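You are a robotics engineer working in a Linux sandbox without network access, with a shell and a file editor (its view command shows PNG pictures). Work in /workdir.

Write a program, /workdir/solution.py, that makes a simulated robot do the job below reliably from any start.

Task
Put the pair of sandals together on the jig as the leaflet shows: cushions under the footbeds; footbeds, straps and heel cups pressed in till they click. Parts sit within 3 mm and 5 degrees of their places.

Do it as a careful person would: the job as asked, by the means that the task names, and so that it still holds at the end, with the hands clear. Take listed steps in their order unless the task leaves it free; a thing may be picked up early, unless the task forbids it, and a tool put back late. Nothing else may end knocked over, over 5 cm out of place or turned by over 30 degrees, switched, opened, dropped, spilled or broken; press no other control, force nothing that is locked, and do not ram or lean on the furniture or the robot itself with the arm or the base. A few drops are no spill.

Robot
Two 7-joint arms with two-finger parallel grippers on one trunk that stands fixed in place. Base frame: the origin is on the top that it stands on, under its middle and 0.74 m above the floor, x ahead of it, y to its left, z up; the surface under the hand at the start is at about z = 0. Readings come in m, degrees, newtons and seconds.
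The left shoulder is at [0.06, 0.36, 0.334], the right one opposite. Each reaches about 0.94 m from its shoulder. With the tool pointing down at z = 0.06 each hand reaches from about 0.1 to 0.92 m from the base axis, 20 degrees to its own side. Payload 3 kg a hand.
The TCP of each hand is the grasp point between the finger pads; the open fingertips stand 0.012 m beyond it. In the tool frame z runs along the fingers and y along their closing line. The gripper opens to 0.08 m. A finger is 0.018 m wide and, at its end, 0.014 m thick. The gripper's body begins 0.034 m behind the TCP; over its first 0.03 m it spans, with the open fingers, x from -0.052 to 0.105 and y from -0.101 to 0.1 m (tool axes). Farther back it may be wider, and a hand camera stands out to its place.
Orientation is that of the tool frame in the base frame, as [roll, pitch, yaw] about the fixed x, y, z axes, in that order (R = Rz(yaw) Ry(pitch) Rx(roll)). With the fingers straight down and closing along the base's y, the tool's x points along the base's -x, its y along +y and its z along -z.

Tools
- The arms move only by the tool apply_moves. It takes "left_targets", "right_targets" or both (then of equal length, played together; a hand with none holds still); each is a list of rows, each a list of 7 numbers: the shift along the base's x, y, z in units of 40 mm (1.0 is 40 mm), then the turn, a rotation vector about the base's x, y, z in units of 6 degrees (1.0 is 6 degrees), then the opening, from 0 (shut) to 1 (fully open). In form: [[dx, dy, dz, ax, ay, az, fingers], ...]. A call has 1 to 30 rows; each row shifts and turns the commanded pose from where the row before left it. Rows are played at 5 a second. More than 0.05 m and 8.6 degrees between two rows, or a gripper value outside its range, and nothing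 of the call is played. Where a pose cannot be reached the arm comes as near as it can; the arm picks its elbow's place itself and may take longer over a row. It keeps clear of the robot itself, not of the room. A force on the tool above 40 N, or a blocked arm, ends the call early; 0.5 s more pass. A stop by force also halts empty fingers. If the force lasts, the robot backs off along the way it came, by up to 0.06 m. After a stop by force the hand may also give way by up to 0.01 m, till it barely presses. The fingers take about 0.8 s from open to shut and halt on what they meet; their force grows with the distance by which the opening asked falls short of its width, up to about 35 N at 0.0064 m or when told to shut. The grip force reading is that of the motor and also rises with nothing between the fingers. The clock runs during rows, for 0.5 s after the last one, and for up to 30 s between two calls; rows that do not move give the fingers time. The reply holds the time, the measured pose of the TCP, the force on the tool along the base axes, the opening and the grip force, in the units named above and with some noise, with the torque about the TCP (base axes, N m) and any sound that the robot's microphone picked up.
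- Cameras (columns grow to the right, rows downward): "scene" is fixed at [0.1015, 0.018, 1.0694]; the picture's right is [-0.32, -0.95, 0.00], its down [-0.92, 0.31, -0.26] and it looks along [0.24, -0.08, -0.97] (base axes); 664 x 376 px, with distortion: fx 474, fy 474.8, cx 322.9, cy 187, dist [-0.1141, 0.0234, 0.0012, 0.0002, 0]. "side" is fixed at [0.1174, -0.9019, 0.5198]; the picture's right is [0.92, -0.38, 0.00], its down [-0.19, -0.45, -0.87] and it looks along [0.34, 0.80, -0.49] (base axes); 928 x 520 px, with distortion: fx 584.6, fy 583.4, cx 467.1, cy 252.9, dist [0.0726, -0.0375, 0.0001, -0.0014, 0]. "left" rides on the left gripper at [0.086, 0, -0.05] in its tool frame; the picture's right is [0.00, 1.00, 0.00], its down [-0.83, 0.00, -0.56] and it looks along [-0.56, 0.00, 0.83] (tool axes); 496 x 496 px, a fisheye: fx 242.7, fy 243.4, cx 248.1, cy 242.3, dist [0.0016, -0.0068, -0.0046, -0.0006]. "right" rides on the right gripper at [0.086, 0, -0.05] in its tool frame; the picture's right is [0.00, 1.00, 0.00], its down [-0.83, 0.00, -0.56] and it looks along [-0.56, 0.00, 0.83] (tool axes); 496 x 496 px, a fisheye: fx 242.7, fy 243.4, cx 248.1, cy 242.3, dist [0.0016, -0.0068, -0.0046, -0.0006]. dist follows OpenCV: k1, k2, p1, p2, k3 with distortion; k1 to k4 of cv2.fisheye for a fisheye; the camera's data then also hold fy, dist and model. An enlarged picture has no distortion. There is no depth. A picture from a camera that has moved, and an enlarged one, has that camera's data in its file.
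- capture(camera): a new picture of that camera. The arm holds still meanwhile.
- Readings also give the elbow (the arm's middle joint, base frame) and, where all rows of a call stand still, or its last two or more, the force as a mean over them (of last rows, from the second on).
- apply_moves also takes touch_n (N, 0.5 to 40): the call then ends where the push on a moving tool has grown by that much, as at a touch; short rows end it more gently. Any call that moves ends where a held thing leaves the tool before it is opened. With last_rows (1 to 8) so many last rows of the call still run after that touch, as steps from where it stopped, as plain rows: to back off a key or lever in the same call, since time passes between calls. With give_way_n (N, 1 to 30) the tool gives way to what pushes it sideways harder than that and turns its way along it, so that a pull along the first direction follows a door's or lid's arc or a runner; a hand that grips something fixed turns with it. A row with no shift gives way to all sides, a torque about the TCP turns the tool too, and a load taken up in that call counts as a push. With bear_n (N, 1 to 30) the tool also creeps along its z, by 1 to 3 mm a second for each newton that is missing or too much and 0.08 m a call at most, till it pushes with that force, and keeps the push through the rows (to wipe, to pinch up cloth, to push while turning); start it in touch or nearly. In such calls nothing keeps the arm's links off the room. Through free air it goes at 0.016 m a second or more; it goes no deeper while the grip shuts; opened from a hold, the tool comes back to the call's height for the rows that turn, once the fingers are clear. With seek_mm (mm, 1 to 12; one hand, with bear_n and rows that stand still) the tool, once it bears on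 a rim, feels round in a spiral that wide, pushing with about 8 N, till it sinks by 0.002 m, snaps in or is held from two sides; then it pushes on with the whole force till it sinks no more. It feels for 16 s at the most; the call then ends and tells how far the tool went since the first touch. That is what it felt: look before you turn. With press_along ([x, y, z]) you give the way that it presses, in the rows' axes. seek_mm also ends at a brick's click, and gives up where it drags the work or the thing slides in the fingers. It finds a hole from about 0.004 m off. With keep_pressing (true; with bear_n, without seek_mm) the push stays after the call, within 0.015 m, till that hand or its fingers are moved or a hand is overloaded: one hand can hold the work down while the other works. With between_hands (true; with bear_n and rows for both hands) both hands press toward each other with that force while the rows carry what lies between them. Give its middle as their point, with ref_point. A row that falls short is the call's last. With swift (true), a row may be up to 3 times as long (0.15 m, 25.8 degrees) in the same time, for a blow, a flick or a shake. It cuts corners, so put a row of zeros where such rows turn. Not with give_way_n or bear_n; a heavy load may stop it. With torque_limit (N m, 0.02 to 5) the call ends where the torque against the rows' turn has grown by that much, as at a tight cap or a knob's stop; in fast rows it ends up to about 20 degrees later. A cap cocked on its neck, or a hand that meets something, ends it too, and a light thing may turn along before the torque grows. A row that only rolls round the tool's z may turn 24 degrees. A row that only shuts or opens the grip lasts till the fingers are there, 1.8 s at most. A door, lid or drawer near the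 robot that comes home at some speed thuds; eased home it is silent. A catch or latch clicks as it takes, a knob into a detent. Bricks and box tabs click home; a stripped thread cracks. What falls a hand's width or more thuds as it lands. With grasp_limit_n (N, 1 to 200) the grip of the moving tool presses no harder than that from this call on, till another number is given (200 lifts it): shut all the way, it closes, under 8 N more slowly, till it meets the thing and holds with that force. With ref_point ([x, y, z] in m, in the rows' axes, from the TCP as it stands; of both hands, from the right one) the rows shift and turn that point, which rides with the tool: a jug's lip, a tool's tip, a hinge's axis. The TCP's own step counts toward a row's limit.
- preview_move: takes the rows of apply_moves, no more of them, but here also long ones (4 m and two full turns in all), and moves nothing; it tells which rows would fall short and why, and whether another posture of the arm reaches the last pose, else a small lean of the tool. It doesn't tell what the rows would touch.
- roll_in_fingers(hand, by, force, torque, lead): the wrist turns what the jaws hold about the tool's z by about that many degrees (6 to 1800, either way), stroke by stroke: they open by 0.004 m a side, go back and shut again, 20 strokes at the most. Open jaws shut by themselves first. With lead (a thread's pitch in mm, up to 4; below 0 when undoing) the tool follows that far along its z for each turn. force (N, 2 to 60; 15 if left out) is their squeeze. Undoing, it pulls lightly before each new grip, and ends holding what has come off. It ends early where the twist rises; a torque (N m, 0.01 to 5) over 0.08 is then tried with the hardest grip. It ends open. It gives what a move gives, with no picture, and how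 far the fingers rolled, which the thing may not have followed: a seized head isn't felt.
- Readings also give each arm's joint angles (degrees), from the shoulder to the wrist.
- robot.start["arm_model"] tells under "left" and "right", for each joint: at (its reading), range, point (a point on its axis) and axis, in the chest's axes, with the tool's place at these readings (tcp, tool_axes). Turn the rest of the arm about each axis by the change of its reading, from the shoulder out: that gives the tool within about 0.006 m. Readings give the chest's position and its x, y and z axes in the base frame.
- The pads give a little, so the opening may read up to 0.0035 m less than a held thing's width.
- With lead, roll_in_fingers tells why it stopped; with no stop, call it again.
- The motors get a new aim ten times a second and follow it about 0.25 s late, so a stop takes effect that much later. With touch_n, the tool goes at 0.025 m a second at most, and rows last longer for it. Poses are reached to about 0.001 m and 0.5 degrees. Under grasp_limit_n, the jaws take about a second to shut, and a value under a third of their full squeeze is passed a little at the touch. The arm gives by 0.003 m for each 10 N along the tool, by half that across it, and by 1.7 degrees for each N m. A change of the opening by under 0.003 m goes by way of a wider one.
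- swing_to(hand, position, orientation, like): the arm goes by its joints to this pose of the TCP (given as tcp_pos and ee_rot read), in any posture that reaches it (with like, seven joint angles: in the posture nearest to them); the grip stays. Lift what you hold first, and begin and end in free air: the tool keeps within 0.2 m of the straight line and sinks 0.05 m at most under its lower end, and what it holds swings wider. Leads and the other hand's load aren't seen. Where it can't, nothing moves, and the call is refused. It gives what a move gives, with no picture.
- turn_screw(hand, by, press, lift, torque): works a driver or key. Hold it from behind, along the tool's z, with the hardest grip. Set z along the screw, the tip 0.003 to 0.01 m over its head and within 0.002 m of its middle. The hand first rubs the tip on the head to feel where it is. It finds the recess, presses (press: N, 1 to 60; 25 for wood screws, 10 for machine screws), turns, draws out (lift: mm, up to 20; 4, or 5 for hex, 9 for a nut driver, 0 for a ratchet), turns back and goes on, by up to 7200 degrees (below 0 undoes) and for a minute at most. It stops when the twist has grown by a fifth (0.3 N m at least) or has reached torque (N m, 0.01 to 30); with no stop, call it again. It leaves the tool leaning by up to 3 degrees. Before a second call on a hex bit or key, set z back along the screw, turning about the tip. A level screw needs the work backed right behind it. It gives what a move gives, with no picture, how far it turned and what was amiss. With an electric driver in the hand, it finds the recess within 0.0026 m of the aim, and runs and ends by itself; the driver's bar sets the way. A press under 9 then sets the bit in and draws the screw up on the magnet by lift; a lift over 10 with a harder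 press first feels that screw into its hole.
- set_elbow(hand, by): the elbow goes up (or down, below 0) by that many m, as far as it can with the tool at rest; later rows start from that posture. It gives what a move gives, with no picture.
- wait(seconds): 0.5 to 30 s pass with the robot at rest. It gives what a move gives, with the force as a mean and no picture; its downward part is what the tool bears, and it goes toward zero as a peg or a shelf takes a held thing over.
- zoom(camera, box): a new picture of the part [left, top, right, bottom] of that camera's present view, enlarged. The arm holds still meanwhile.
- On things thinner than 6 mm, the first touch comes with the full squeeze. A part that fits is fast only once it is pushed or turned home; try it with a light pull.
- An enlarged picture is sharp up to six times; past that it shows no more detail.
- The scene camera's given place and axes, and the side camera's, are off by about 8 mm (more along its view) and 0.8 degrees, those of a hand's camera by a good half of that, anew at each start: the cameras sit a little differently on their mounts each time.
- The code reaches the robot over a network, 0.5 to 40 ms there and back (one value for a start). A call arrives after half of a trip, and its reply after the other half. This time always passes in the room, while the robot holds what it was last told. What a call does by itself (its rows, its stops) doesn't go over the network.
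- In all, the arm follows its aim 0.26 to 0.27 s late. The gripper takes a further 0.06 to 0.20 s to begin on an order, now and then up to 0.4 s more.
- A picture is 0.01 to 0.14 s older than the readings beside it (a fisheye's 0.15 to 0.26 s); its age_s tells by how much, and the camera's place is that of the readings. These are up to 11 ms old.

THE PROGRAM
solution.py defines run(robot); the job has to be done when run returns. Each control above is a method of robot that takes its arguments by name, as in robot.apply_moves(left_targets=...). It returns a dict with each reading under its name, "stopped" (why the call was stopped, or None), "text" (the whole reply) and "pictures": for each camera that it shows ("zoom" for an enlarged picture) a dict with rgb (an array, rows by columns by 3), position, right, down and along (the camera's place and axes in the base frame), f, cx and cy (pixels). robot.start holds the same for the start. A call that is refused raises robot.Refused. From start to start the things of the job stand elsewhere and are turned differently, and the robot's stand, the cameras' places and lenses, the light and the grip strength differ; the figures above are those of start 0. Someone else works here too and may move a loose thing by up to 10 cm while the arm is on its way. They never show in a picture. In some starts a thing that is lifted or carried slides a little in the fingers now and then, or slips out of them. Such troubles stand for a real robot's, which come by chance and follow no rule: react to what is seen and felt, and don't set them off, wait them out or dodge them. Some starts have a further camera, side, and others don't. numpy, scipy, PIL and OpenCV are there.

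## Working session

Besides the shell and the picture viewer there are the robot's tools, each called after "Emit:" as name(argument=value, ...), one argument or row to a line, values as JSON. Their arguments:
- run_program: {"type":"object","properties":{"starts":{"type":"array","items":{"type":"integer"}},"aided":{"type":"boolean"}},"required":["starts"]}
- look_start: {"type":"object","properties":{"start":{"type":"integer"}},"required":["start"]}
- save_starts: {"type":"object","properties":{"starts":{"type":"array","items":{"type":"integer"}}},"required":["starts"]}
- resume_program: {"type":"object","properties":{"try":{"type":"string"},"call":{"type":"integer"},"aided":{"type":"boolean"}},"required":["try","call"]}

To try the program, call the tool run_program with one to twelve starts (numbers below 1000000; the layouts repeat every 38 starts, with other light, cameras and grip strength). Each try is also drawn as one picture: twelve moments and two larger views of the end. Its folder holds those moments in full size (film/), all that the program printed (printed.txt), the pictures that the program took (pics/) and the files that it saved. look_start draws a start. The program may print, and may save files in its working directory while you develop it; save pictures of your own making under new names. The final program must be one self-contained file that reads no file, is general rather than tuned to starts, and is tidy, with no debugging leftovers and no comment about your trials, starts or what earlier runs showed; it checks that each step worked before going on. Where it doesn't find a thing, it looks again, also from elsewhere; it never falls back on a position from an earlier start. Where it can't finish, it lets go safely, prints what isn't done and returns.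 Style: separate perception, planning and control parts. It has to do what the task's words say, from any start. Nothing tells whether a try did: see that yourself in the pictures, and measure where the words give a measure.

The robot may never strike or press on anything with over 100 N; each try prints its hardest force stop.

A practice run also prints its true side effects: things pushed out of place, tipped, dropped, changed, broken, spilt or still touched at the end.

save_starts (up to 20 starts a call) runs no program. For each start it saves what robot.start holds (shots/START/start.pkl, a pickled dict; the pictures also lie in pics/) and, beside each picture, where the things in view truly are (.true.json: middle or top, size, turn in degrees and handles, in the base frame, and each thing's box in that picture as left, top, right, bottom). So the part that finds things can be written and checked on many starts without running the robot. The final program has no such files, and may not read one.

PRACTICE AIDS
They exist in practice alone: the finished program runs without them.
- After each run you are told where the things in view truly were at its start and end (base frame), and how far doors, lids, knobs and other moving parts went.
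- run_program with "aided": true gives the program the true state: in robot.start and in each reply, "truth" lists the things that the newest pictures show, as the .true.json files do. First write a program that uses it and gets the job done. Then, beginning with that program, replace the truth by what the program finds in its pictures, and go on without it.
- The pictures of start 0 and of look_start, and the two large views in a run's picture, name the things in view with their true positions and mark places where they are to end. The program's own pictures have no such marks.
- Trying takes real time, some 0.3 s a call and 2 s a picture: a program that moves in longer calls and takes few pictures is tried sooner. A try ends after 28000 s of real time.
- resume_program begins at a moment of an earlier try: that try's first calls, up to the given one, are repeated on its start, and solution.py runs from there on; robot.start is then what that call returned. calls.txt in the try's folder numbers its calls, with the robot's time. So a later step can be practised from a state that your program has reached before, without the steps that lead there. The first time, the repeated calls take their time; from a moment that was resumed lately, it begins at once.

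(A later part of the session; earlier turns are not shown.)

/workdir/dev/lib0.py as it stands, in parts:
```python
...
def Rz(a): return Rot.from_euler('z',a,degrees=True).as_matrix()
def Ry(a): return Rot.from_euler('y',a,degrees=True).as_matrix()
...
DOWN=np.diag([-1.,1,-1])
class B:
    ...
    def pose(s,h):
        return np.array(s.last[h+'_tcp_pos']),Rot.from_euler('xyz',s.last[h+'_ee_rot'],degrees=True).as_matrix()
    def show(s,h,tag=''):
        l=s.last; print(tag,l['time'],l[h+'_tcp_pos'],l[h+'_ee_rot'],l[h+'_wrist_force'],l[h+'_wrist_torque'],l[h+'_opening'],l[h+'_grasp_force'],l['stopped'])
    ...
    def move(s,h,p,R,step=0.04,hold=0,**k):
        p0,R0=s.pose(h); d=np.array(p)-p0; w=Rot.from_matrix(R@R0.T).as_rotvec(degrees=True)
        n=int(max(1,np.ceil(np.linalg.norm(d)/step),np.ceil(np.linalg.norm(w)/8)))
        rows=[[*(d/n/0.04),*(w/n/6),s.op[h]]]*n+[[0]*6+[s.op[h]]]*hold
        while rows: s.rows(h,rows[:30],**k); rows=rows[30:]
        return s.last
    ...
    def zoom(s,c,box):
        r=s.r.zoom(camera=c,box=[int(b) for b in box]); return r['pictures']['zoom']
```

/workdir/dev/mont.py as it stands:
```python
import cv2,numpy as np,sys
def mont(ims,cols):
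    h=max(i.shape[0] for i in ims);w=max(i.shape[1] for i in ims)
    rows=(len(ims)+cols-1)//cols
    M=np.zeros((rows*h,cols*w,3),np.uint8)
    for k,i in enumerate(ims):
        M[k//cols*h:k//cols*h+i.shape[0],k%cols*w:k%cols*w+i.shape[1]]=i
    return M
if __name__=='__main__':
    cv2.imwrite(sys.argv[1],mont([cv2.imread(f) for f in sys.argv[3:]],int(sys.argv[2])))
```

```bash
cd /workdir; d=$(ls -d runs/* | tail -1); echo $d; cat $d/printed.txt | grep -v '^left\|^chest' | cut -c1-900; ls $d/pics
```

```text
runs/004_start0
/workdir/runs/004_start0 ['.link', 'solution.py', 'printed.txt', 'pics']
moved 5.5 [0.3607, -0.2675, 0.15] [-179.9, 0.1, -180.0] [0.6, -1.3, -0.1] [0.0, 0.0, -0.02] 0.0801 0.1 None
time: 5.5
right_tcp_pos: [0.3607, -0.2675, 0.15]
right_ee_rot: [-179.9, 0.1, -180.0]
right_wrist_force: [0.6, -1.3, -0.1]
right_wrist_torque: [0.0, 0.0, -0.02]
right_opening: 0.0801
right_grasp_force: 0.1
right_joint angles: [10.0, -18.9, 9.0, 171.3, 6.1, 27.5, 13.1]
right_elbow: [0.0319, -0.3492, 0.6575]
right joints allow a turn about the tool's z of: [140.0, -270.0]
zero 6.3 [0.3609, -0.2676, 0.1502] [180.0, 0.0, -180.0] [-0.1, -0.2, -0.1] [0.01, 0.01, 0.02] 0.0801 0.0 None
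zero 7.0 [0.3609, -0.2677, 0.1502] [180.0, 0.0, -180.0] [-0.2, 0.6, 0.5] [0.01, 0.0, 0.02] 0.0801 0.0 None
zero 7.8 [0.3609, -0.2677, 0.1502] [180.0, 0.0, -180.0] [-0.5, -0.5, 0.4] [0.01, 0.02, 0.01] 0.0801 0.1 None
wait 9.3 [0.3609, -0.2677, 0.1502] [180.0, 0.0, -180.0] [-1.3, 0.5, 0.3] [-0.03, -0.01, 0.01] 0.0801 0.0 None
time: 9.3
right_tcp_pos: [0.3609, -0.2677, 0.1502]
right_ee_rot: [180.0, 0.0, -180.0]
right_wrist_force: [-1.3, 0.5, 0.3]
right_mean force: [-0.13, 0.02, 0.05]
right_wrist_torque: [-0.03, -0.01, 0.01]
right_opening: 0.0801
right_grasp_force: 0.0
right_joint angles: [10.0, -19.0, 8.9, 171.3, 6.2, 27.6, 12.9]
right_elbow: [0.0319, -0.3492, 0.6575]
again 10.1 [0.3593, -0.2682, 0.15] [180.0, 0.0, -180.0] [0.3, -0.6, 0.2] [-0.01, 0.01, -0.03] 0.0801 0.1 None
again 10.8 [0.3603, -0.2678, 0.1501] [180.0, 0.0, -180.0] [-0.4, 0.9, 0.2] [-0.01, -0.03, -0.01] 0.0801 0.0 None
+0.3x 11.6 [0.36, -0.2679, 0.1501] [180.0, 0.0, -180.0] [0.7, -0.1, 0.4] [0.01, -0.01, -0.03] 0.0801 0.0 None
+0.3x 12.3 [0.36, -0.2679, 0.1501] [180.0, 0.0, -180.0] [0.3, 0.7, 0.9] [0.0, 0.01, 0.01] 0.0801 0.1 None
+0.3x 13.1 [0.36, -0.2679, 0.1501] [180.0, 0.0, -180.0] [-1.1, -0.2, 0.3] [0.0, 0.01, -0.03] 0.0801 0.1 None
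+0.3x 13.8 [0.36, -0.2679, 0.1501] [180.0, 0.0, -180.0] [0.1, -0.5, 0.2] [-0.01, -0.04, -0.01] 0.0801 0.1 None
+0.3y 14.6 [0.3612, -0.2681, 0.1501] [180.0, 0.0, -180.0] [-0.1, 0.1, 0.2] [0.02, 0.02, 0.04] 0.0801 0.0 None
+0.3y 15.3 [0.3611, -0.2681, 0.1501] [180.0, 0.0, -180.0] [-0.1, -0.3, 0.2] [-0.02, 0.01, 0.0] 0.0801 0.2 None
+0.3y 16.1 [0.3605, -0.2668, 0.1499] [180.0, 0.0, -180.0] [-0.9, 0.2, 0.2] [0.02, -0.01, 0.02] 0.0801 0.1 None
+0.3y 16.8 [0.3605, -0.2668, 0.1499] [180.0, 0.0, -180.0] [-0.4, 0.2, -0.3] [0.0, -0.01, 0.0] 0.0801 0.1 None
-5z 17.6 [0.3607, -0.2669, 0.1448] [180.0, 0.0, -180.0] [0.5, 0.0, 0.2] [0.02, -0.03, -0.01] 0.0801 0.1 None
-5z 18.3 [0.3604, -0.2675, 0.1406] [180.0, 0.0, -180.0] [0.5, -0.1, 0.3] [0.0, 0.01, -0.01] 0.0801 0.1 None
-5z 19.1 [0.3608, -0.2678, 0.1355] [180.0, 0.0, -180.0] [0.7, -0.4, 0.6] [-0.01, -0.02, -0.03] 0.0801 0.0 None
-5z 19.8 [0.361, -0.2667, 0.1308] [180.0, 0.0, -180.0] [0.2, -0.3, 0.0] [-0.04, -0.01, 0.01] 0.0801 0.1 None
0.3yaw 20.6 [0.361, -0.2667, 0.1309] [180.0, 0.0, -180.0] [-0.2, 1.1, -0.7] [0.01, -0.02, 0.0] 0.0801 0.1 None
0.3yaw 21.3 [0.361, -0.2667, 0.1309] [180.0, 0.0, -179.5] [-0.5, -0.4, 0.3] [0.0, 0.01, 0.04] 0.0801 0.0 None
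0.3yaw 22.1 [0.3603, -0.2671, 0.1308] [180.0, 0.0, -178.9] [0.9, -0.4, 0.2] [0.01, 0.05, 0.0] 0.0801 0.0 None
hold3 23.4 [0.3591, -0.2675, 0.1203] [-180.0, 0.0, -179.9] [0.2, 0.5, 0.7] [0.01, 0.01, 0.0] 0.0801 0.0 None
0.9233400821685791 taken ['stopped', 'text', 'taken', 'pictures']
[148, 100, 348, 300] 0.6675724983215332 2.04 times; it has an f, cx and cy of its own ['stopped', 'text', '2.04 times; it has an f, cx and cy of its own', 'pictures'] {'position': array([ 0.2729, -0.2677,  0.1711]), 'right': array([ 1.e-04,  1.e+00, -6.e-04]), 'down': array([8.262e-01, 3.000e-04, 5.634e-01]), 'along': array([ 5.634e-01, -6.000e-04, -8.262e-01]), 'f': 494.3, 'cx': 248.2, 'cy': 360.4, 'age_s': 0.229, 'rgb': (496, 496, 3)}
[0, 0, 496, 496] 0.6608920097351074 0.48 times; it has an f, cx and cy of its own ['stopped', 'text', '0.48 times; it has an f, cx and cy of its own', 'pictures'] {'position': array([ 0.2729, -0.2677,  0.1711]), 'right': array([ 1.e-04,  1.e+00, -6.e-04]), 'down': array([8.262e-01, 3.000e-04, 5.634e-01]), 'along': array([ 5.634e-01, -6.000e-04, -8.262e-01]), 'f': 115.7, 'cx': 247.8, 'cy': 247.8, 'age_s': 0.225, 'rgb': (496, 496, 3)}
[200, 200, 283, 283] 0.6588730812072754 5.85 times; it has an f, cx and cy of its own ['stopped', 'text', '5.85 times; it has an f, cx and cy of its own', 'pictures'] {'position': array([ 0.2729, -0.2677,  0.1711]), 'right': array([ 1.e-04,  1.e+00, -6.e-04]), 'down': array([8.262e-01, 3.000e-04, 5.634e-01]), 'along': array([ 5.634e-01, -6.000e-04, -8.262e-01]), 'f': 1420.0, 'cx': 288.2, 'cy': 252.8, 'age_s': 0.255, 'rgb': (496, 496, 3)}
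[50, 50, 150, 150] 0.6679112911224365 1.19 times; it has an f, cx and cy of its own ['stopped', 'text', '1.19 times; it has an f, cx and cy of its own', 'pictures'] {'position': array([ 0.2729, -0.2677,  0.1711]), 'right': array([ 1.e-04,  1.e+00, -6.e-04]), 'down': array([8.262e-01, 3.000e-04, 5.634e-01]), 'along': array([ 5.634e-01, -6.000e-04, -8.262e-01]), 'f': 288.2, 'cx': 617.9, 'cy': 617.9, 'age_s': 0.242, 'rgb': (496, 496, 3)}
[148, 300, 348, 400] 0.60587477684021 1.96 times; it has an f, cx and cy of its own ['stopped', 'text', '1.96 times; it has an f, cx and cy of its own', 'pictures'] {'position': array([ 0.2729, -0.2677,  0.1711]), 'right': array([ 1.e-04,  1.e+00, -6.e-04]), 'down': array([8.262e-01, 3.000e-04, 5.634e-01]), 'along': array([ 5.634e-01, -6.000e-04, -8.262e-01]), 'f': 476.8, 'cx': 248.2, 'cy': -4.8, 'age_s': 0.239, 'rgb': (496, 496, 3)}
[240, 240, 260, 260] 0.6432223320007324 7.62 times; it has an f, cx and cy of its own ['stopped', 'text', '7.62 times; it has an f, cx and cy of its own', 'pictures'] {'position': array([ 0.2729, -0.2677,  0.1711]), 'right': array([ 1.e-04,  1.e+00, -6.e-04]), 'down': array([8.262e-01, 3.000e-04, 5.634e-01]), 'along': array([ 5.634e-01, -6.000e-04, -8.262e-01]), 'f': 1850.3, 'cx': 233.3, 'cy': 188.7, 'age_s': 0.246, 'rgb': (496, 496, 3)}
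right hand would fall short: row 1, 2 (row 1: the arm would meet the other arm; short by 0.212 m and 0.0 degrees; no clear posture reaches the last pose from here) ['stopped', 'text', 'right hand would fall short', 'pictures']
leaflet 29.4 [0.4008, -0.0904, 0.2985] [179.8, 0.0, -0.5] [0.1, -0.7, -0.5] [0.0, 0.01, 0.01] 0.0801 0.0 None
time: 29.4
right_tcp_pos: [0.4008, -0.0904, 0.2985]
right_ee_rot: [179.8, 0.0, -0.5]
right_wrist_force: [0.1, -0.7, -0.5]
right_mean force: [0.19, 0.16, 0.05]
right_wrist_torque: [0.0, 0.01, 0.01]
right_opening: 0.0801
right_grasp_force: 0.0
right_joint angles: [46.5, -17.3, -7.9, 142.4, -3.0, 54.9, -138.9]
right_elbow: [0.0572, -0.3772, 0.6606]
right joints allow a turn about the tool's z of: [270.0, -70.0]
leaflet 35.2 [0.4807, -0.091, 0.3011] [-179.8, 0.0, -179.6] [-0.1, 0.2, 0.3] [0.01, 0.01, 0.02] 0.0801 0.1 None
000_left.json
000_left.png
000_right.json
000_right.png
000_scene.json
000_scene.png
000_side.json
000_side.png
029_right.json
029_right.png
030_zoom.json
030_zoom.png
031_zoom.json
031_zoom.png
032_zoom.json
032_zoom.png
033_zoom.json
033_zoom.png
034_zoom.json
034_zoom.png
035_zoom.json
035_zoom.png
039_right.json
039_right.png
042_right.json
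042_right.png
043_zoom.json
043_zoom.png
044_zoom.json
044_zoom.png
045_zoom.json
045_zoom.png
046_zoom.json
046_zoom.png
```

```bash
cd /workdir; python3 dev/mont.py pics/m1.png 4 runs/004_start0/pics/{029_right,030_zoom,032_zoom,034_zoom,039_right,042_right,043_zoom,044_zoom}.png
```

```text
(no output)
```

View /workdir/pics/m1.png

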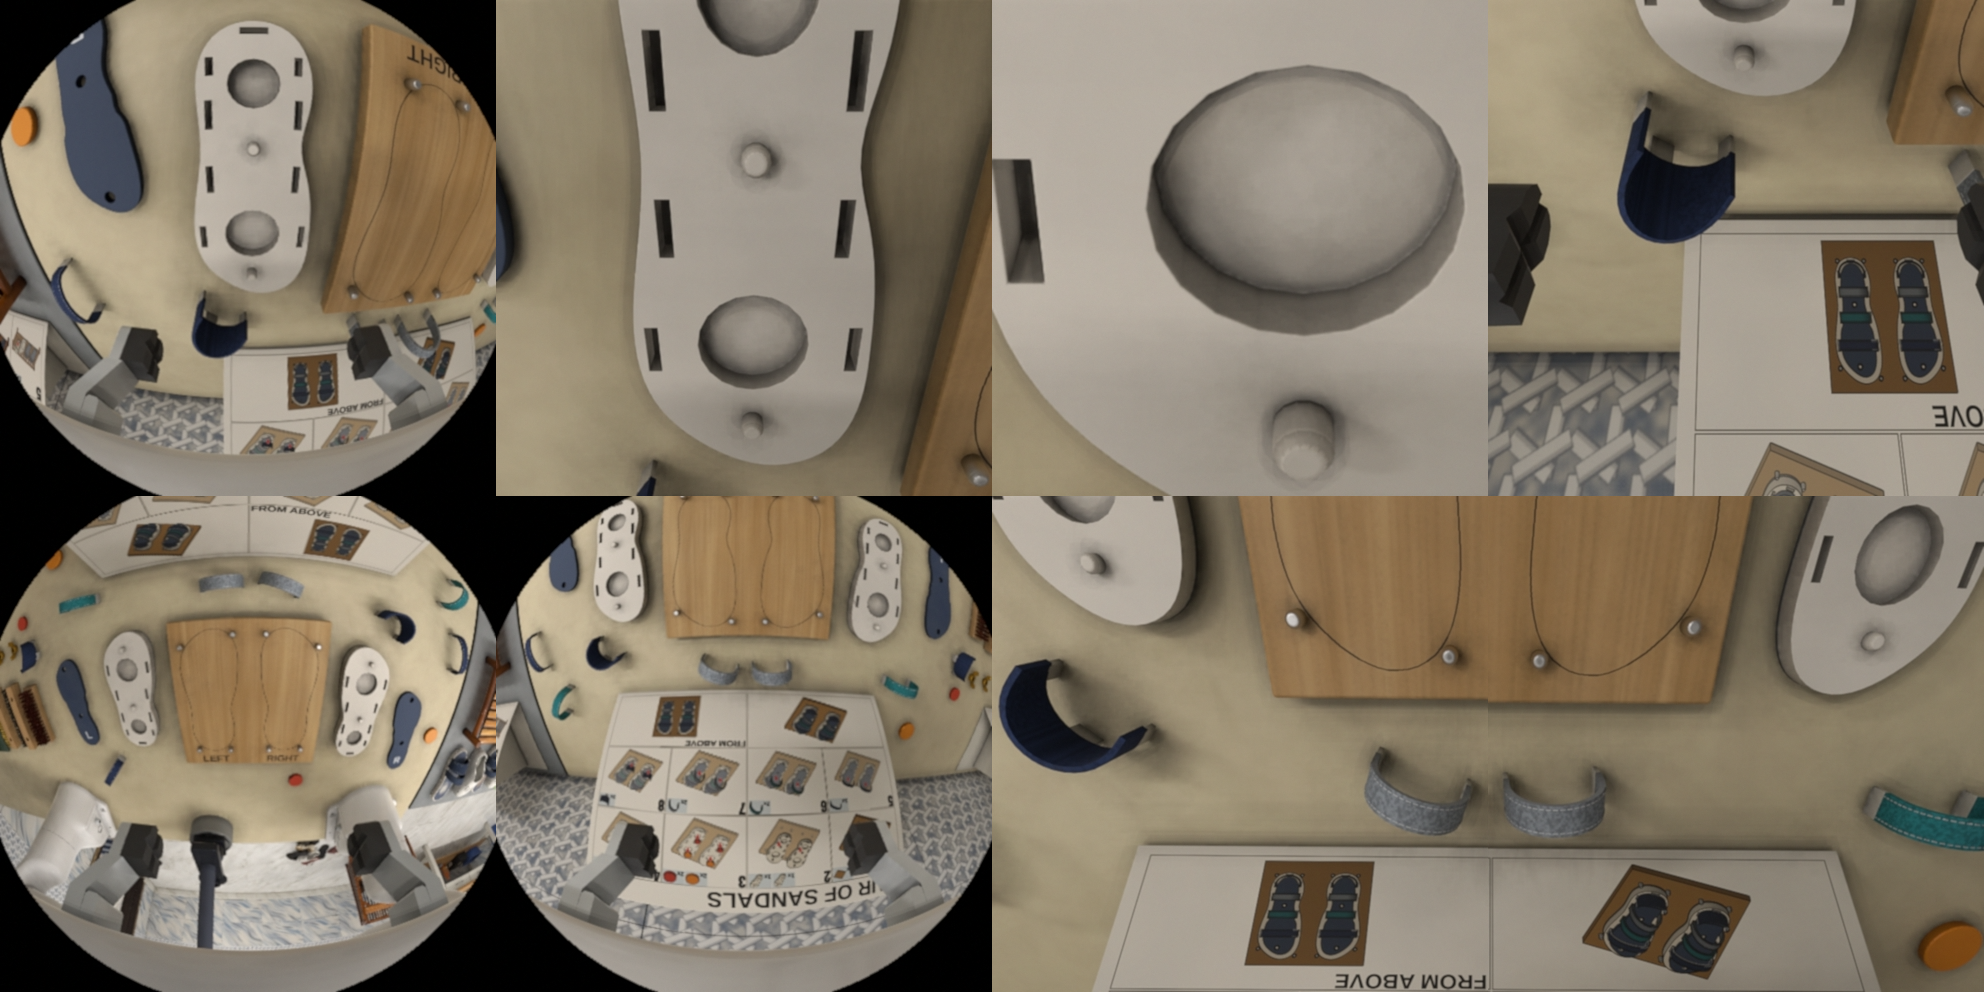

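```bash
cd /workdir; python3 - <<'E'
import pickle,numpy as np
from scipy.spatial.transform import Rotation as Rot
np.set_printoptions(precision=4,suppress=True,linewidth=200)
for s in (0,1,2,3,19,33):
    st=pickle.load(open(f'shots/{s}/start.pkl','rb'))
    for h in('left','right'):
        R=Rot.from_euler('xyz',st[h+'_ee_rot'],degrees=True).as_matrix();p=st['pictures'][h]
        print(s,h,st[h+'_ee_rot'],R.T@(p['position']-st[h+'_tcp_pos']),R.T@p['right'],R.T@p['along'],p['f'],p['fy'],p['cx'],p['cy'],p['dist'],p['rgb'].shape)
E
cat >> dev/lib0.py <<'E'
CAMP=np.array([0.086,0,-0.051]); CAMR=np.array([[0,1,0],[-0.8262,0,-0.5634],[-0.5634,0,0.8262]]).T
def fish(P,pos,Rc,c):
    q=(np.atleast_2d(P)-pos)@Rc; r=np.hypot(q[:,0],q[:,1]); th=np.arctan2(r,q[:,2]); k=c['dist']
    d=th*(1+k[0]*th**2+k[1]*th**4+k[2]*th**6+k[3]*th**8)/np.maximum(r,1e-9)
    return np.c_[c['f']*q[:,0]*d+c['cx'],c['fy']*q[:,1]*d+c['cy']]
def shot(b,h,centre,rad,tag):
    p,R=b.pose(h); pos=p+R@CAMP; Rc=R@CAMR
    uv=fish(np.array(centre),pos,Rc,b.r.start['pictures'][h])[0]; s=243*rad/np.linalg.norm(pos-centre)
    pic=b.zoom(h,np.clip([uv[0]-s,uv[1]-s,uv[0]+s,uv[1]+s],0,496))
    b.log.append(dict(tag=tag,hand=h,pic=pic,tcp=p,R=R,op=b.last[h+'_opening']))
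def look(b,h,target,az,tilt,dist):
    R=Rz(az)@DOWN@Ry(tilt); pos=np.array(target)-dist*(R@CAMR[:,2]); p=pos-R@CAMP
    p0,R0=b.pose(h)
    b.move(h,[p0[0],p0[1],max(p0[2],0.17)],R0)
    try: b.last=b.r.swing_to(hand=h,position=[p[0],p[1],max(p[2],0.17)],orientation=list(Rot.from_matrix(R).as_euler('xyz',degrees=True)))
    except b.r.Refused as e: print('refused',e); return False
    b.move(h,p,R,hold=4); b.show(h,f'look {target} {az} {tilt} {p.round(4)}'); print(b.last[h+'_joint angles']); return True
E
cat dev/lib0.py > solution.py; cat >> solution.py <<'E'
def run(robot):
    b=B(robot); h='right'
    b.move('left',[0.4,0.5,0.35],DOWN)
    S=np.array([0.325,-0.268,0.02])
    for az,tilt,d in[(0,0,0.2),(0,34,0.2),(90,0,0.2),(90,34,0.2),(180,0,0.2),(180,34,0.2),(-90,0,0.2),(-90,34,0.2),(0,15,0.35),(0,-20,0.25)]:
        if look(b,h,S,az,tilt,d):
            for dx in(-0.05,0.05): shot(b,h,S+[dx,0,0],0.05,'sole')
    F=np.array([0.267,-0.384,0.008])
    for az,tilt,d in[(0,34,0.2),(180,0,0.25),(90,0,0.22)]:
        if look(b,h,F+[0.03,0,0],az,tilt,d):
            for dx in(-0.045,0.045): shot(b,h,F+[dx,dx*.1,0],0.05,'bed')
    J=np.array([0.335,-0.09,0.02])
    for az,tilt,d in[(0,34,0.25),(180,0,0.25),(90,0,0.25),(-90,0,0.25),(0,-15,0.25)]:
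        if look(b,h,J,az,tilt,d):
            for dx in(-0.06,0.06):
                for dy in(-0.055,0.055): shot(b,h,J+[dx,dy,0],0.065,'jig')
    for tag,c,yaw in[('toe',[0.44,-0.452,0.022],104),('instep',[0.541,-0.412,0.028],65),('ankle',[0.497,-0.129,0.032],-19),('cup',[0.48,-0.3,0.025],0)]:
        for az,tilt,d in[(yaw,34,0.19),(yaw,-25,0.19),(yaw-90 if tag!='ankle' else yaw+90,-20,0.19),(yaw-45 if tag!='ankle' else yaw+45,-10,0.17)]+([(70,-25,0.19),(135,-15,0.19)] if tag=='cup' else []):
            if look(b,h,np.array(c)-(0 if tag!='ankle' else np.array([0.02,0,0])),az,tilt,d):
                shot(b,h,np.array(c),0.042,tag)
    pickle.dump(b.log,open('log.pkl','wb'))
E
```

```text
0 left [-180.0, 0.0, -180.0] [ 0.0865  0.0002 -0.051 ] [-0.0007  1.      0.0007] [-0.5634 -0.0009  0.8261] 242.7 243.4 248.1 242.3 [ 0.0016 -0.0068 -0.0046 -0.0006] (496, 496, 3)
0 right [180.0, 0.0, -180.0] [ 0.0864  0.     -0.051 ] [-0.0007  1.      0.0007] [-0.5632 -0.001   0.8263] 242.7 243.4 248.1 242.3 [ 0.0016 -0.0068 -0.0046 -0.0006] (496, 496, 3)
1 left [-180.0, 0.0, -180.0] [ 0.0863  0.0001 -0.051 ] [ 0.0004  1.     -0.0008] [-0.5627  0.0009  0.8267] 242.7 243.4 248.1 242.3 [ 0.0016 -0.0068 -0.0046 -0.0006] (496, 496, 3)
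1 right [180.0, 0.0, -180.0] [ 0.0864 -0.0004 -0.0511] [ 0.0003  1.     -0.0011] [-0.5625  0.001   0.8268] 242.7 243.4 248.1 242.3 [ 0.0016 -0.0068 -0.0046 -0.0006] (496, 496, 3)
2 left [180.0, 0.0, -180.0] [ 0.0861 -0.0001 -0.0511] [ 0.0001  1.     -0.0007] [-0.5629  0.0006  0.8266] 242.7 243.4 248.1 242.3 [ 0.0016 -0.0068 -0.0046 -0.0006] (496, 496, 3)
2 right [-180.0, 0.0, -180.0] [ 0.0861  0.0002 -0.0507] [ 0.0001  1.     -0.0003] [-0.5629  0.0004  0.8265] 242.7 243.4 248.1 242.3 [ 0.0016 -0.0068 -0.0046 -0.0006] (496, 496, 3)
3 left [180.0, 0.0, 180.0] [ 0.0863 -0.0002 -0.051 ] [ 0.0007  1.     -0.0008] [-0.5632  0.001   0.8264] 242.7 243.4 248.1 242.3 [ 0.0016 -0.0068 -0.0046 -0.0006] (496, 496, 3)
3 right [180.0, 0.0, -180.0] [ 0.0864  0.     -0.0507] [ 0.0007  1.     -0.0007] [-0.5628  0.0009  0.8266] 242.7 243.4 248.1 242.3 [ 0.0016 -0.0068 -0.0046 -0.0006] (496, 496, 3)
19 left [-180.0, 0.0, 180.0] [ 0.0864 -0.0002 -0.0509] [0.0028 1.     0.0009] [-0.5611  0.0009  0.8277] 242.7 243.4 248.1 242.3 [ 0.0016 -0.0068 -0.0046 -0.0006] (496, 496, 3)
19 right [180.0, 0.0, -180.0] [ 0.0863 -0.0002 -0.0509] [0.0026 1.     0.001 ] [-0.5611  0.0006  0.8277] 242.7 243.4 248.1 242.3 [ 0.0016 -0.0068 -0.0046 -0.0006] (496, 496, 3)
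33 left [180.0, 0.0, -179.9] [ 0.086   0.0001 -0.0509] [-0.0009  1.      0.0029] [-0.5621 -0.0029  0.8271] 242.7 243.4 248.1 242.3 [ 0.0016 -0.0068 -0.0046 -0.0006] (496, 496, 3)
33 right [-180.0, 0.0, 180.0] [ 0.0862 -0.0003 -0.0507] [0.0004 1.     0.0021] [-0.5619 -0.0015  0.8271] 242.7 243.4 248.1 242.3 [ 0.0016 -0.0068 -0.0046 -0.0006] (496, 496, 3)
```

Emit:
run_program(
  starts=[0],
  aided=true,
)

```text
start 0: the program ran to its end; ended at 194 s after 164 calls; force stops 0; side effects: none; picture: runs/005_start0/film.png
truly, at the start (base frame, m): sandal jig middle [0.335, -0.09, 0.016], turned -90.0 degrees; left sandal sole middle [0.351, 0.092, 0.014], turned -1.0 degrees; heel cushion middle [0.515, 0.325, 0.005], turned -83.0 degrees; ball cushion middle [0.605, 0.22, 0.005], turned -118.0 degrees; right sandal sole middle [0.325, -0.268, 0.014], turned 0.0 degrees; heel cushion middle [0.161, -0.178, 0.005], turned 100.0 degrees; ball cushion middle [0.262, -0.463, 0.005], turned 172.0 degrees; left footbed middle [0.334, 0.223, 0.004], turned 5.0 degrees; toe strap middle [0.19, 0.181, 0.022], turned -132.0 degrees; instep strap middle [0.508, 0.158, 0.028], turned 178.0 degrees; ankle strap middle [0.499, -0.057, 0.032], turned 4.0 degrees; heel cup middle [0.448, 0.303, 0.026], turned 69.0 degrees; right footbed middle [0.267, -0.384, 0.004], turned 6.0 degrees; toe strap middle [0.44, -0.452, 0.022], turned 104.0 degrees; instep strap middle [0.541, -0.412, 0.028], turned -115.0 degrees; ankle strap middle [0.497, -0.129, 0.032], turned -19.0 degrees
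truly, at the end (base frame, m): sandal jig middle [0.335, -0.09, 0.016], turned -90.0 degrees; left sandal sole middle [0.351, 0.092, 0.014], turned -1.0 degrees; heel cushion middle [0.515, 0.325, 0.005], turned -83.0 degrees; ball cushion middle [0.605, 0.22, 0.005], turned -118.0 degrees; right sandal sole middle [0.325, -0.268, 0.014], turned 0.0 degrees; heel cushion middle [0.161, -0.178, 0.005], turned 100.0 degrees; ball cushion middle [0.262, -0.463, 0.005], turned 172.0 degrees; left footbed middle [0.334, 0.223, 0.004], turned 5.0 degrees; toe strap middle [0.19, 0.181, 0.022], turned -132.0 degrees; instep strap middle [0.508, 0.158, 0.028], turned 178.0 degrees; ankle strap middle [0.499, -0.057, 0.032], turned 4.0 degrees; heel cup middle [0.448, 0.303, 0.026], turned 69.0 degrees; right footbed middle [0.267, -0.384, 0.004], turned 6.0 degrees; toe strap middle [0.44, -0.452, 0.022], turned 104.0 degrees; instep strap middle [0.541, -0.412, 0.028], turned -115.0 degrees; ankle strap middle [0.497, -0.129, 0.032], turned -19.0 degrees
.4909, -0.3898, 0.1222] [179.9, 20.0, 154.9] [0.1, -0.2, 0.6] [0.0, 0.01, -0.02] 0.0801 0.1 None
[-89.1, -43.7, 103.6, 151.4, 90.0, 26.9, -36.3]
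look [ 0.541 -0.412  0.028] 20 -10 [ 0.5174 -0.4206  0.1144] 136.4 [0.5173, -0.4193, 0.1137] [179.9, 9.9, -159.9] [0.3, 1.0, 0.5] [-0.05, -0.01, -0.01] 0.0801 0.1 None
[-40.7, 10.1, 31.2, 150.5, -0.6, 12.3, -29.8]
look [ 0.477 -0.129  0.032] -19 34 [ 0.5165 -0.1426  0.1316] 141.5 [0.5164, -0.1424, 0.1307] [-180.0, -33.9, 161.1] [0.1, 0.2, -1.2] [0.01, 0.0, 0.01] 0.0801 0.1 None
[19.6, 24.7, -0.9, 114.9, 21.7, 69.8, 24.7]
look [ 0.477 -0.129  0.032] -19 -25 [ 0.4166 -0.1082  0.1192] 146.9 [0.4169, -0.1082, 0.119] [-179.9, 25.1, 160.9] [0.4, 0.0, -0.1] [-0.01, -0.02, -0.01] 0.0801 0.0 None
[-65.8, -19.1, 105.6, 155.7, -28.1, 7.6, 89.4]
look [ 0.477 -0.129  0.032] 71 -20 [ 0.4588 -0.182   0.1244] 152.7 [0.4589, -0.1818, 0.1225] [-180.0, 20.1, -109.1] [-0.3, 0.2, -1.0] [0.02, 0.02, -0.01] 0.0801 0.1 None
[-68.2, 39.2, 73.3, 151.2, -65.3, 20.1, -9.8]
look [ 0.477 -0.129  0.032] 26 -10 [ 0.4544 -0.14    0.1184] 157.3 [0.4543, -0.1407, 0.1185] [179.9, 10.0, -154.0] [-0.1, 0.2, -1.3] [-0.03, 0.0, -0.02] 0.0801 0.0 None
[-43.3, 19.2, 63.7, 149.0, -53.2, 19.5, 41.8]
look [ 0.48  -0.3    0.025] 0 34 [ 0.5218 -0.3     0.1246] 162.6 [0.5209, -0.2995, 0.1255] [179.9, -34.2, -180.0] [0.7, -0.2, 0.0] [0.0, -0.01, 0.01] 0.0801 0.0 None
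[-25.0, 27.4, 32.6, 117.3, -9.6, 73.9, 14.6]
look [ 0.48  -0.3    0.025] 0 -25 [ 0.4161 -0.3     0.1122] 169.2 [0.417, -0.3005, 0.1128] [179.7, 25.0, 179.8] [0.3, 1.1, 0.1] [-0.02, -0.02, 0.03] 0.0801 0.0 None
[94.6, -11.8, -99.4, 158.1, -122.1, 9.7, 113.2]
look [ 0.48  -0.3    0.025] -90 -20 [ 0.48   -0.244   0.1174] 175.3 [0.4808, -0.2447, 0.1172] [179.9, 19.7, 89.9] [-0.6, 0.4, 0.5] [-0.01, 0.01, 0.0] 0.0801 0.0 None
[93.7, 25.8, -69.0, 145.0, 10.8, 34.4, 105.7]
look [ 0.48  -0.3    0.025] -45 -10 [ 0.4622 -0.2822  0.1114] 180.3 [0.4629, -0.2821, 0.1106] [-179.9, 10.3, 134.9] [0.0, -0.5, -0.6] [-0.04, 0.0, -0.01] 0.0801 0.1 None
[85.4, 10.5, -69.2, 157.7, 2.8, 13.7, 59.5]
look [ 0.48  -0.3    0.025] 70 -25 [ 0.4582 -0.36    0.1122] 188.0 [0.4571, -0.3608, 0.1126] [180.0, 25.0, -110.0] [0.1, 0.2, 0.4] [0.01, 0.01, -0.01] 0.0801 0.0 None
[156.0, -2.6, -158.5, 155.2, 59.3, 26.9, -127.4]
look [ 0.48  -0.3    0.025] 135 -15 [ 0.5138 -0.3338  0.1219] 193.7 [0.514, -0.3326, 0.1222] [-179.6, 15.0, -44.6] [-0.2, 0.1, 0.4] [-0.01, -0.03, 0.01] 0.0801 0.0 None
[59.5, 21.0, -57.8, 136.6, 38.8, 50.0, -163.6]
```

```bash
cd /workdir; d=$(ls -d runs/* | tail -1); echo $d; cat $d/printed.txt | cut -c1-200
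```

```text
runs/005_start0
refused it found no way there; nothing moved
look [ 0.325 -0.268  0.02 ] 0 34 [ 0.3668 -0.268   0.1296] 7.6 [0.3674, -0.2669, 0.1294] [-180.0, -34.0, -179.7] [0.2, 0.2, -1.3] [0.0, 0.01, -0.03] 0.0801 0.1 None
[7.9, 3.4, 5.3, 147.4, 7.8, 62.8, 7.4]
look [ 0.325 -0.268  0.02 ] 90 0 [ 0.325  -0.2947  0.1342] 13.9 [0.3246, -0.2951, 0.1347] [-179.9, 0.0, -90.0] [-0.4, 0.3, 0.7] [0.01, -0.02, 0.02] 0.0801 0.1 None
[-42.7, -63.0, 80.6, 172.1, 76.8, 64.5, -124.0]
look [ 0.325 -0.268  0.02 ] 90 34 [ 0.325  -0.2262  0.1296] 19.3 [0.3244, -0.2258, 0.1305] [-179.8, -34.3, -90.3] [0.5, -0.9, -0.9] [-0.01, 0.02, -0.01] 0.0801 0.1 None
[27.5, -5.7, 11.9, 159.9, -31.6, 53.2, -25.4]
look [ 0.325 -0.268  0.02 ] 180 0 [ 0.3517 -0.268   0.1342] 25.1 [0.3509, -0.2678, 0.133] [180.0, 0.1, -0.1] [0.6, -0.2, -0.4] [-0.02, 0.0, -0.01] 0.0801 0.1 None
[73.5, -34.5, -71.6, 168.6, -57.8, 39.5, -123.6]
refused it found no way there; nothing moved
look [ 0.325 -0.268  0.02 ] -90 0 [ 0.325  -0.2413  0.1342] 33.5 [0.3241, -0.2418, 0.135] [179.8, -0.2, 90.1] [0.1, -0.5, -0.6] [0.0, 0.02, 0.02] 0.0801 0.0 None
[-36.5, -62.9, 82.1, 169.2, 77.2, 64.8, 65.0]
look [ 0.325 -0.268  0.02 ] -90 34 [ 0.325  -0.3098  0.1296] 37.8 [0.3266, -0.3092, 0.1301] [-179.9, -34.1, 90.0] [-0.6, -0.4, 0.2] [-0.02, 0.01, -0.02] 0.0801 0.0 None
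[-70.6, -50.2, 75.1, 170.8, 84.7, 83.6, 24.1]
look [ 0.325 -0.268  0.02 ] 0 15 [ 0.2792 -0.268   0.2788] 42.0 [0.2797, -0.2681, 0.2795] [-180.0, -15.0, -179.7] [-0.4, -0.3, -0.2] [0.01, 0.01, 0.02] 0.0801 0.0 None
[-27.6, -62.2, 43.2, 162.3, 34.8, 90.1, -15.0]
look [ 0.325 -0.268  0.02 ] 0 -20 [ 0.2203 -0.268   0.1474] 48.3 [0.2215, -0.2661, 0.1481] [-179.9, 19.9, 179.7] [0.2, 0.7, 0.0] [0.03, -0.01, -0.01] 0.0801 0.1 None
[26.8, -23.3, 31.9, 173.9, 162.6, -16.2, -105.8]
look [ 0.297 -0.384  0.008] 0 34 [ 0.3388 -0.384   0.1176] 55.4 [0.3386, -0.3852, 0.1182] [-179.9, -34.0, -180.0] [0.3, -0.5, -1.0] [-0.01, 0.03, 0.03] 0.0801 0.1 None
[-17.9, -0.1, 14.0, 154.5, -2.6, 59.5, -1.9]
look [ 0.297 -0.384  0.008] 180 0 [ 0.3519 -0.384   0.1636] 62.1 [0.3518, -0.384, 0.1643] [-179.9, -0.1, -0.1] [0.8, 0.2, -0.6] [-0.01, -0.01, -0.02] 0.0801 0.1 None
[44.4, -45.6, -63.9, 170.5, -56.4, 50.3, -146.7]
refused it found no way there; nothing moved
look [ 0.335 -0.09   0.02 ] 0 34 [ 0.3765 -0.09    0.1796] 69.9 [0.3761, -0.091, 0.1796] [179.6, -33.9, 179.9] [-0.4, 0.4, -0.5] [0.0, -0.02, -0.02] 0.0801 0.1 None
[47.1, 7.6, -14.4, 132.4, 20.8, 71.0, 20.3]
look [ 0.335 -0.09   0.02 ] 180 0 [ 0.3899 -0.09    0.1756] 75.7 [0.3887, -0.0908, 0.1751] [-179.9, -0.1, 0.1] [-0.4, 0.1, 0.4] [0.01, 0.0, -0.03] 0.0801 0.1 None
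[125.3, -75.8, -84.4, 144.3, -77.3, 81.7, -90.7]
look [ 0.335 -0.09   0.02 ] 90 0 [ 0.335  -0.1448  0.1756] 80.3 [0.3348, -0.1447, 0.1761] [179.9, -0.1, -89.9] [-0.8, 0.8, 0.0] [0.04, 0.0, 0.01] 0.0801 0.1 None
[76.2, -22.7, -43.6, 163.5, -26.6, 36.6, -33.3]
look [ 0.335 -0.09   0.02 ] -90 0 [ 0.335  -0.0351  0.1756] 87.2 [0.3348, -0.035, 0.1765] [180.0, -0.1, 90.1] [-0.5, 0.5, -0.3] [0.01, 0.04, 0.01] 0.0801 0.1 None
[-33.2, -48.0, 85.7, 146.0, 60.5, 58.4, 97.5]
look [ 0.335 -0.09   0.02 ] 0 -15 [ 0.2418 -0.09    0.1561] 92.2 [0.2413, -0.09, 0.1567] [-179.7, 15.0, -179.8] [0.1, -0.3, -0.5] [-0.04, -0.02, 0.01] 0.0801 0.0 None
[-0.7, -69.0, 86.3, 167.0, 77.2, 55.9, 15.0]
look [ 0.44  -0.452  0.022] 104 34 [ 0.4299 -0.4114  0.1216] 98.8 [0.4303, -0.4094, 0.119] [-180.0, -34.0, -75.8] [-0.4, -0.1, 0.4] [-0.01, -0.02, -0.02] 0.0801 0.1 None
[-1.9, -0.9, 1.0, 158.5, -71.5, 34.7, -40.3]
look [ 0.44  -0.452  0.022] 104 -25 [ 0.4554 -0.514   0.1092] 104.5 [0.4546, -0.5125, 0.1088] [-179.9, 25.0, -76.0] [-0.6, 0.2, -0.1] [-0.02, -0.01, -0.04] 0.0801 0.0 None
[-24.7, 11.6, -2.0, 139.8, 26.0, 48.5, -151.5]
look [ 0.44  -0.452  0.022] 14 -20 [ 0.3856 -0.4656  0.1144] 109.7 [0.3852, -0.4646, 0.1151] [180.0, 20.0, -165.9] [-0.6, 0.5, 0.0] [0.02, 0.0, 0.0] 0.0801 0.1 None
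[-80.4, -14.2, 74.2, 165.0, 92.8, 19.9, -107.9]
look [ 0.44  -0.452  0.022] 59 -10 [ 0.427  -0.4736  0.1084] 114.1 [0.4265, -0.4731, 0.107] [-179.5, 10.0, -120.9] [0.1, -0.6, -0.4] [-0.02, -0.01, -0.02] 0.0801 0.1 None
[-88.5, 3.3, 70.8, 159.9, 22.3, 17.4, -98.1]
look [ 0.541 -0.412  0.028] 65 34 [ 0.5587 -0.3741  0.1276] 119.9 [0.558, -0.3747, 0.1261] [-179.7, -33.7, -115.3] [-0.1, 0.0, -0.4] [0.0, 0.01, -0.01] 0.0801 0.1 None
[1.6, 20.4, 5.3, 123.8, -35.1, 60.6, -33.6]
look [ 0.541 -0.412  0.028] 65 -25 [ 0.514  -0.4699  0.1152] 125.3 [0.5136, -0.469, 0.1148] [179.9, 25.0, -115.0] [0.1, -1.0, -1.2] [-0.01, 0.01, 0.03] 0.0801 0.0 None
[-24.0, 11.0, 6.5, 142.2, 47.4, 32.8, -124.3]
look [ 0.541 -0.412  0.028] -25 -20 [ 0.4902 -0.3883  0.1204] 131.2 [0.4909, -0.3898, 0.1222] [179.9, 20.0, 154.9] [0.1, -0.2, 0.6] [0.0, 0.01, -0.02] 0.0801 0.1 None
[-89.1, -43.7, 103.6, 151.4, 90.0, 26.9, -36.3]
look [ 0.541 -0.412  0.028] 20 -10 [ 0.5174 -0.4206  0.1144] 136.4 [0.5173, -0.4193, 0.1137] [179.9, 9.9, -159.9] [0.3, 1.0, 0.5] [-0.05, -0.01, -0.01] 0.0801 0.1 None
[-40.7, 10.1, 31.2, 150.5, -0.6, 12.3, -29.8]
look [ 0.477 -0.129  0.032] -19 34 [ 0.5165 -0.1426  0.1316] 141.5 [0.5164, -0.1424, 0.1307] [-180.0, -33.9, 161.1] [0.1, 0.2, -1.2] [0.01, 0.0, 0.01] 0.0801 0.1 None
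[19.6, 24.7, -0.9, 114.9, 21.7, 69.8, 24.7]
look [ 0.477 -0.129  0.032] -19 -25 [ 0.4166 -0.1082  0.1192] 146.9 [0.4169, -0.1082, 0.119] [-179.9, 25.1, 160.9] [0.4, 0.0, -0.1] [-0.01, -0.02, -0.01] 0.0801 0.0 None
[-65.8, -19.1, 105.6, 155.7, -28.1, 7.6, 89.4]
look [ 0.477 -0.129  0.032] 71 -20 [ 0.4588 -0.182   0.1244] 152.7 [0.4589, -0.1818, 0.1225] [-180.0, 20.1, -109.1] [-0.3, 0.2, -1.0] [0.02, 0.02, -0.01] 0.0801 0.1 None
[-68.2, 39.2, 73.3, 151.2, -65.3, 20.1, -9.8]
look [ 0.477 -0.129  0.032] 26 -10 [ 0.4544 -0.14    0.1184] 157.3 [0.4543, -0.1407, 0.1185] [179.9, 10.0, -154.0] [-0.1, 0.2, -1.3] [-0.03, 0.0, -0.02] 0.0801 0.0 None
[-43.3, 19.2, 63.7, 149.0, -53.2, 19.5, 41.8]
look [ 0.48  -0.3    0.025] 0 34 [ 0.5218 -0.3     0.1246] 162.6 [0.5209, -0.2995, 0.1255] [179.9, -34.2, -180.0] [0.7, -0.2, 0.0] [0.0, -0.01, 0.01] 0.0801 0.0 None
[-25.0, 27.4, 32.6, 117.3, -9.6, 73.9, 14.6]
look [ 0.48  -0.3    0.025] 0 -25 [ 0.4161 -0.3     0.1122] 169.2 [0.417, -0.3005, 0.1128] [179.7, 25.0, 179.8] [0.3, 1.1, 0.1] [-0.02, -0.02, 0.03] 0.0801 0.0 None
[94.6, -11.8, -99.4, 158.1, -122.1, 9.7, 113.2]
look [ 0.48  -0.3    0.025] -90 -20 [ 0.48   -0.244   0.1174] 175.3 [0.4808, -0.2447, 0.1172] [179.9, 19.7, 89.9] [-0.6, 0.4, 0.5] [-0.01, 0.01, 0.0] 0.0801 0.0 None
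[93.7, 25.8, -69.0, 145.0, 10.8, 34.4, 105.7]
look [ 0.48  -0.3    0.025] -45 -10 [ 0.4622 -0.2822  0.1114] 180.3 [0.4629, -0.2821, 0.1106] [-179.9, 10.3, 134.9] [0.0, -0.5, -0.6] [-0.04, 0.0, -0.01] 0.0801 0.1 None
[85.4, 10.5, -69.2, 157.7, 2.8, 13.7, 59.5]
look [ 0.48  -0.3    0.025] 70 -25 [ 0.4582 -0.36    0.1122] 188.0 [0.4571, -0.3608, 0.1126] [180.0, 25.0, -110.0] [0.1, 0.2, 0.4] [0.01, 0.01, -0.01] 0.0801 0.0 None
[156.0, -2.6, -158.5, 155.2, 59.3, 26.9, -127.4]
look [ 0.48  -0.3    0.025] 135 -15 [ 0.5138 -0.3338  0.1219] 193.7 [0.514, -0.3326, 0.1222] [-179.6, 15.0, -44.6] [-0.2, 0.1, 0.4] [-0.01, -0.03, 0.01] 0.0801 0.0 None
[59.5, 21.0, -57.8, 136.6, 38.8, 50.0, -163.6]
```

```bash
cd /workdir; python3 - <<'E'
import pickle,cv2,sys; sys.path.insert(0,'dev')
from mont import mont
L=pickle.load(open('runs/005_start0/log.pkl','rb'))
print([(i,l['tag']) for i,l in enumerate(L)])
cv2.imwrite('pics/m1.png',mont([l['pic']['rgb'][...,::-1] for l in L if l['tag'] in('toe','instep','ankle')],4))
cv2.imwrite('pics/m2.png',mont([l['pic']['rgb'][...,::-1] for l in L if l['tag'] in('cup',)]+[l['pic']['rgb'][...,::-1] for l in L if l['tag'] in('bed',)][:2],4))
E
```

```text
[(0, 'sole'), (1, 'sole'), (2, 'sole'), (3, 'sole'), (4, 'sole'), (5, 'sole'), (6, 'sole'), (7, 'sole'), (8, 'sole'), (9, 'sole'), (10, 'sole'), (11, 'sole'), (12, 'sole'), (13, 'sole'), (14, 'sole'), (15, 'sole'), (16, 'bed'), (17, 'bed'), (18, 'bed'), (19, 'bed'), (20, 'jig'), (21, 'jig'), (22, 'jig'), (23, 'jig'), (24, 'jig'), (25, 'jig'), (26, 'jig'), (27, 'jig'), (28, 'jig'), (29, 'jig'), (30, 'jig'), (31, 'jig'), (32, 'jig'), (33, 'jig'), (34, 'jig'), (35, 'jig'), (36, 'jig'), (37, 'jig'), (38, 'jig'), (39, 'jig'), (40, 'toe'), (41, 'toe'), (42, 'toe'), (43, 'toe'), (44, 'instep'), (45, 'instep'),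 (46, 'instep'), (47, 'instep'), (48, 'ankle'), (49, 'ankle'), (50, 'ankle'), (51, 'ankle'), (52, 'cup'), (53, 'cup'), (54, 'cup'), (55, 'cup'), (56, 'cup'), (57, 'cup')]
```

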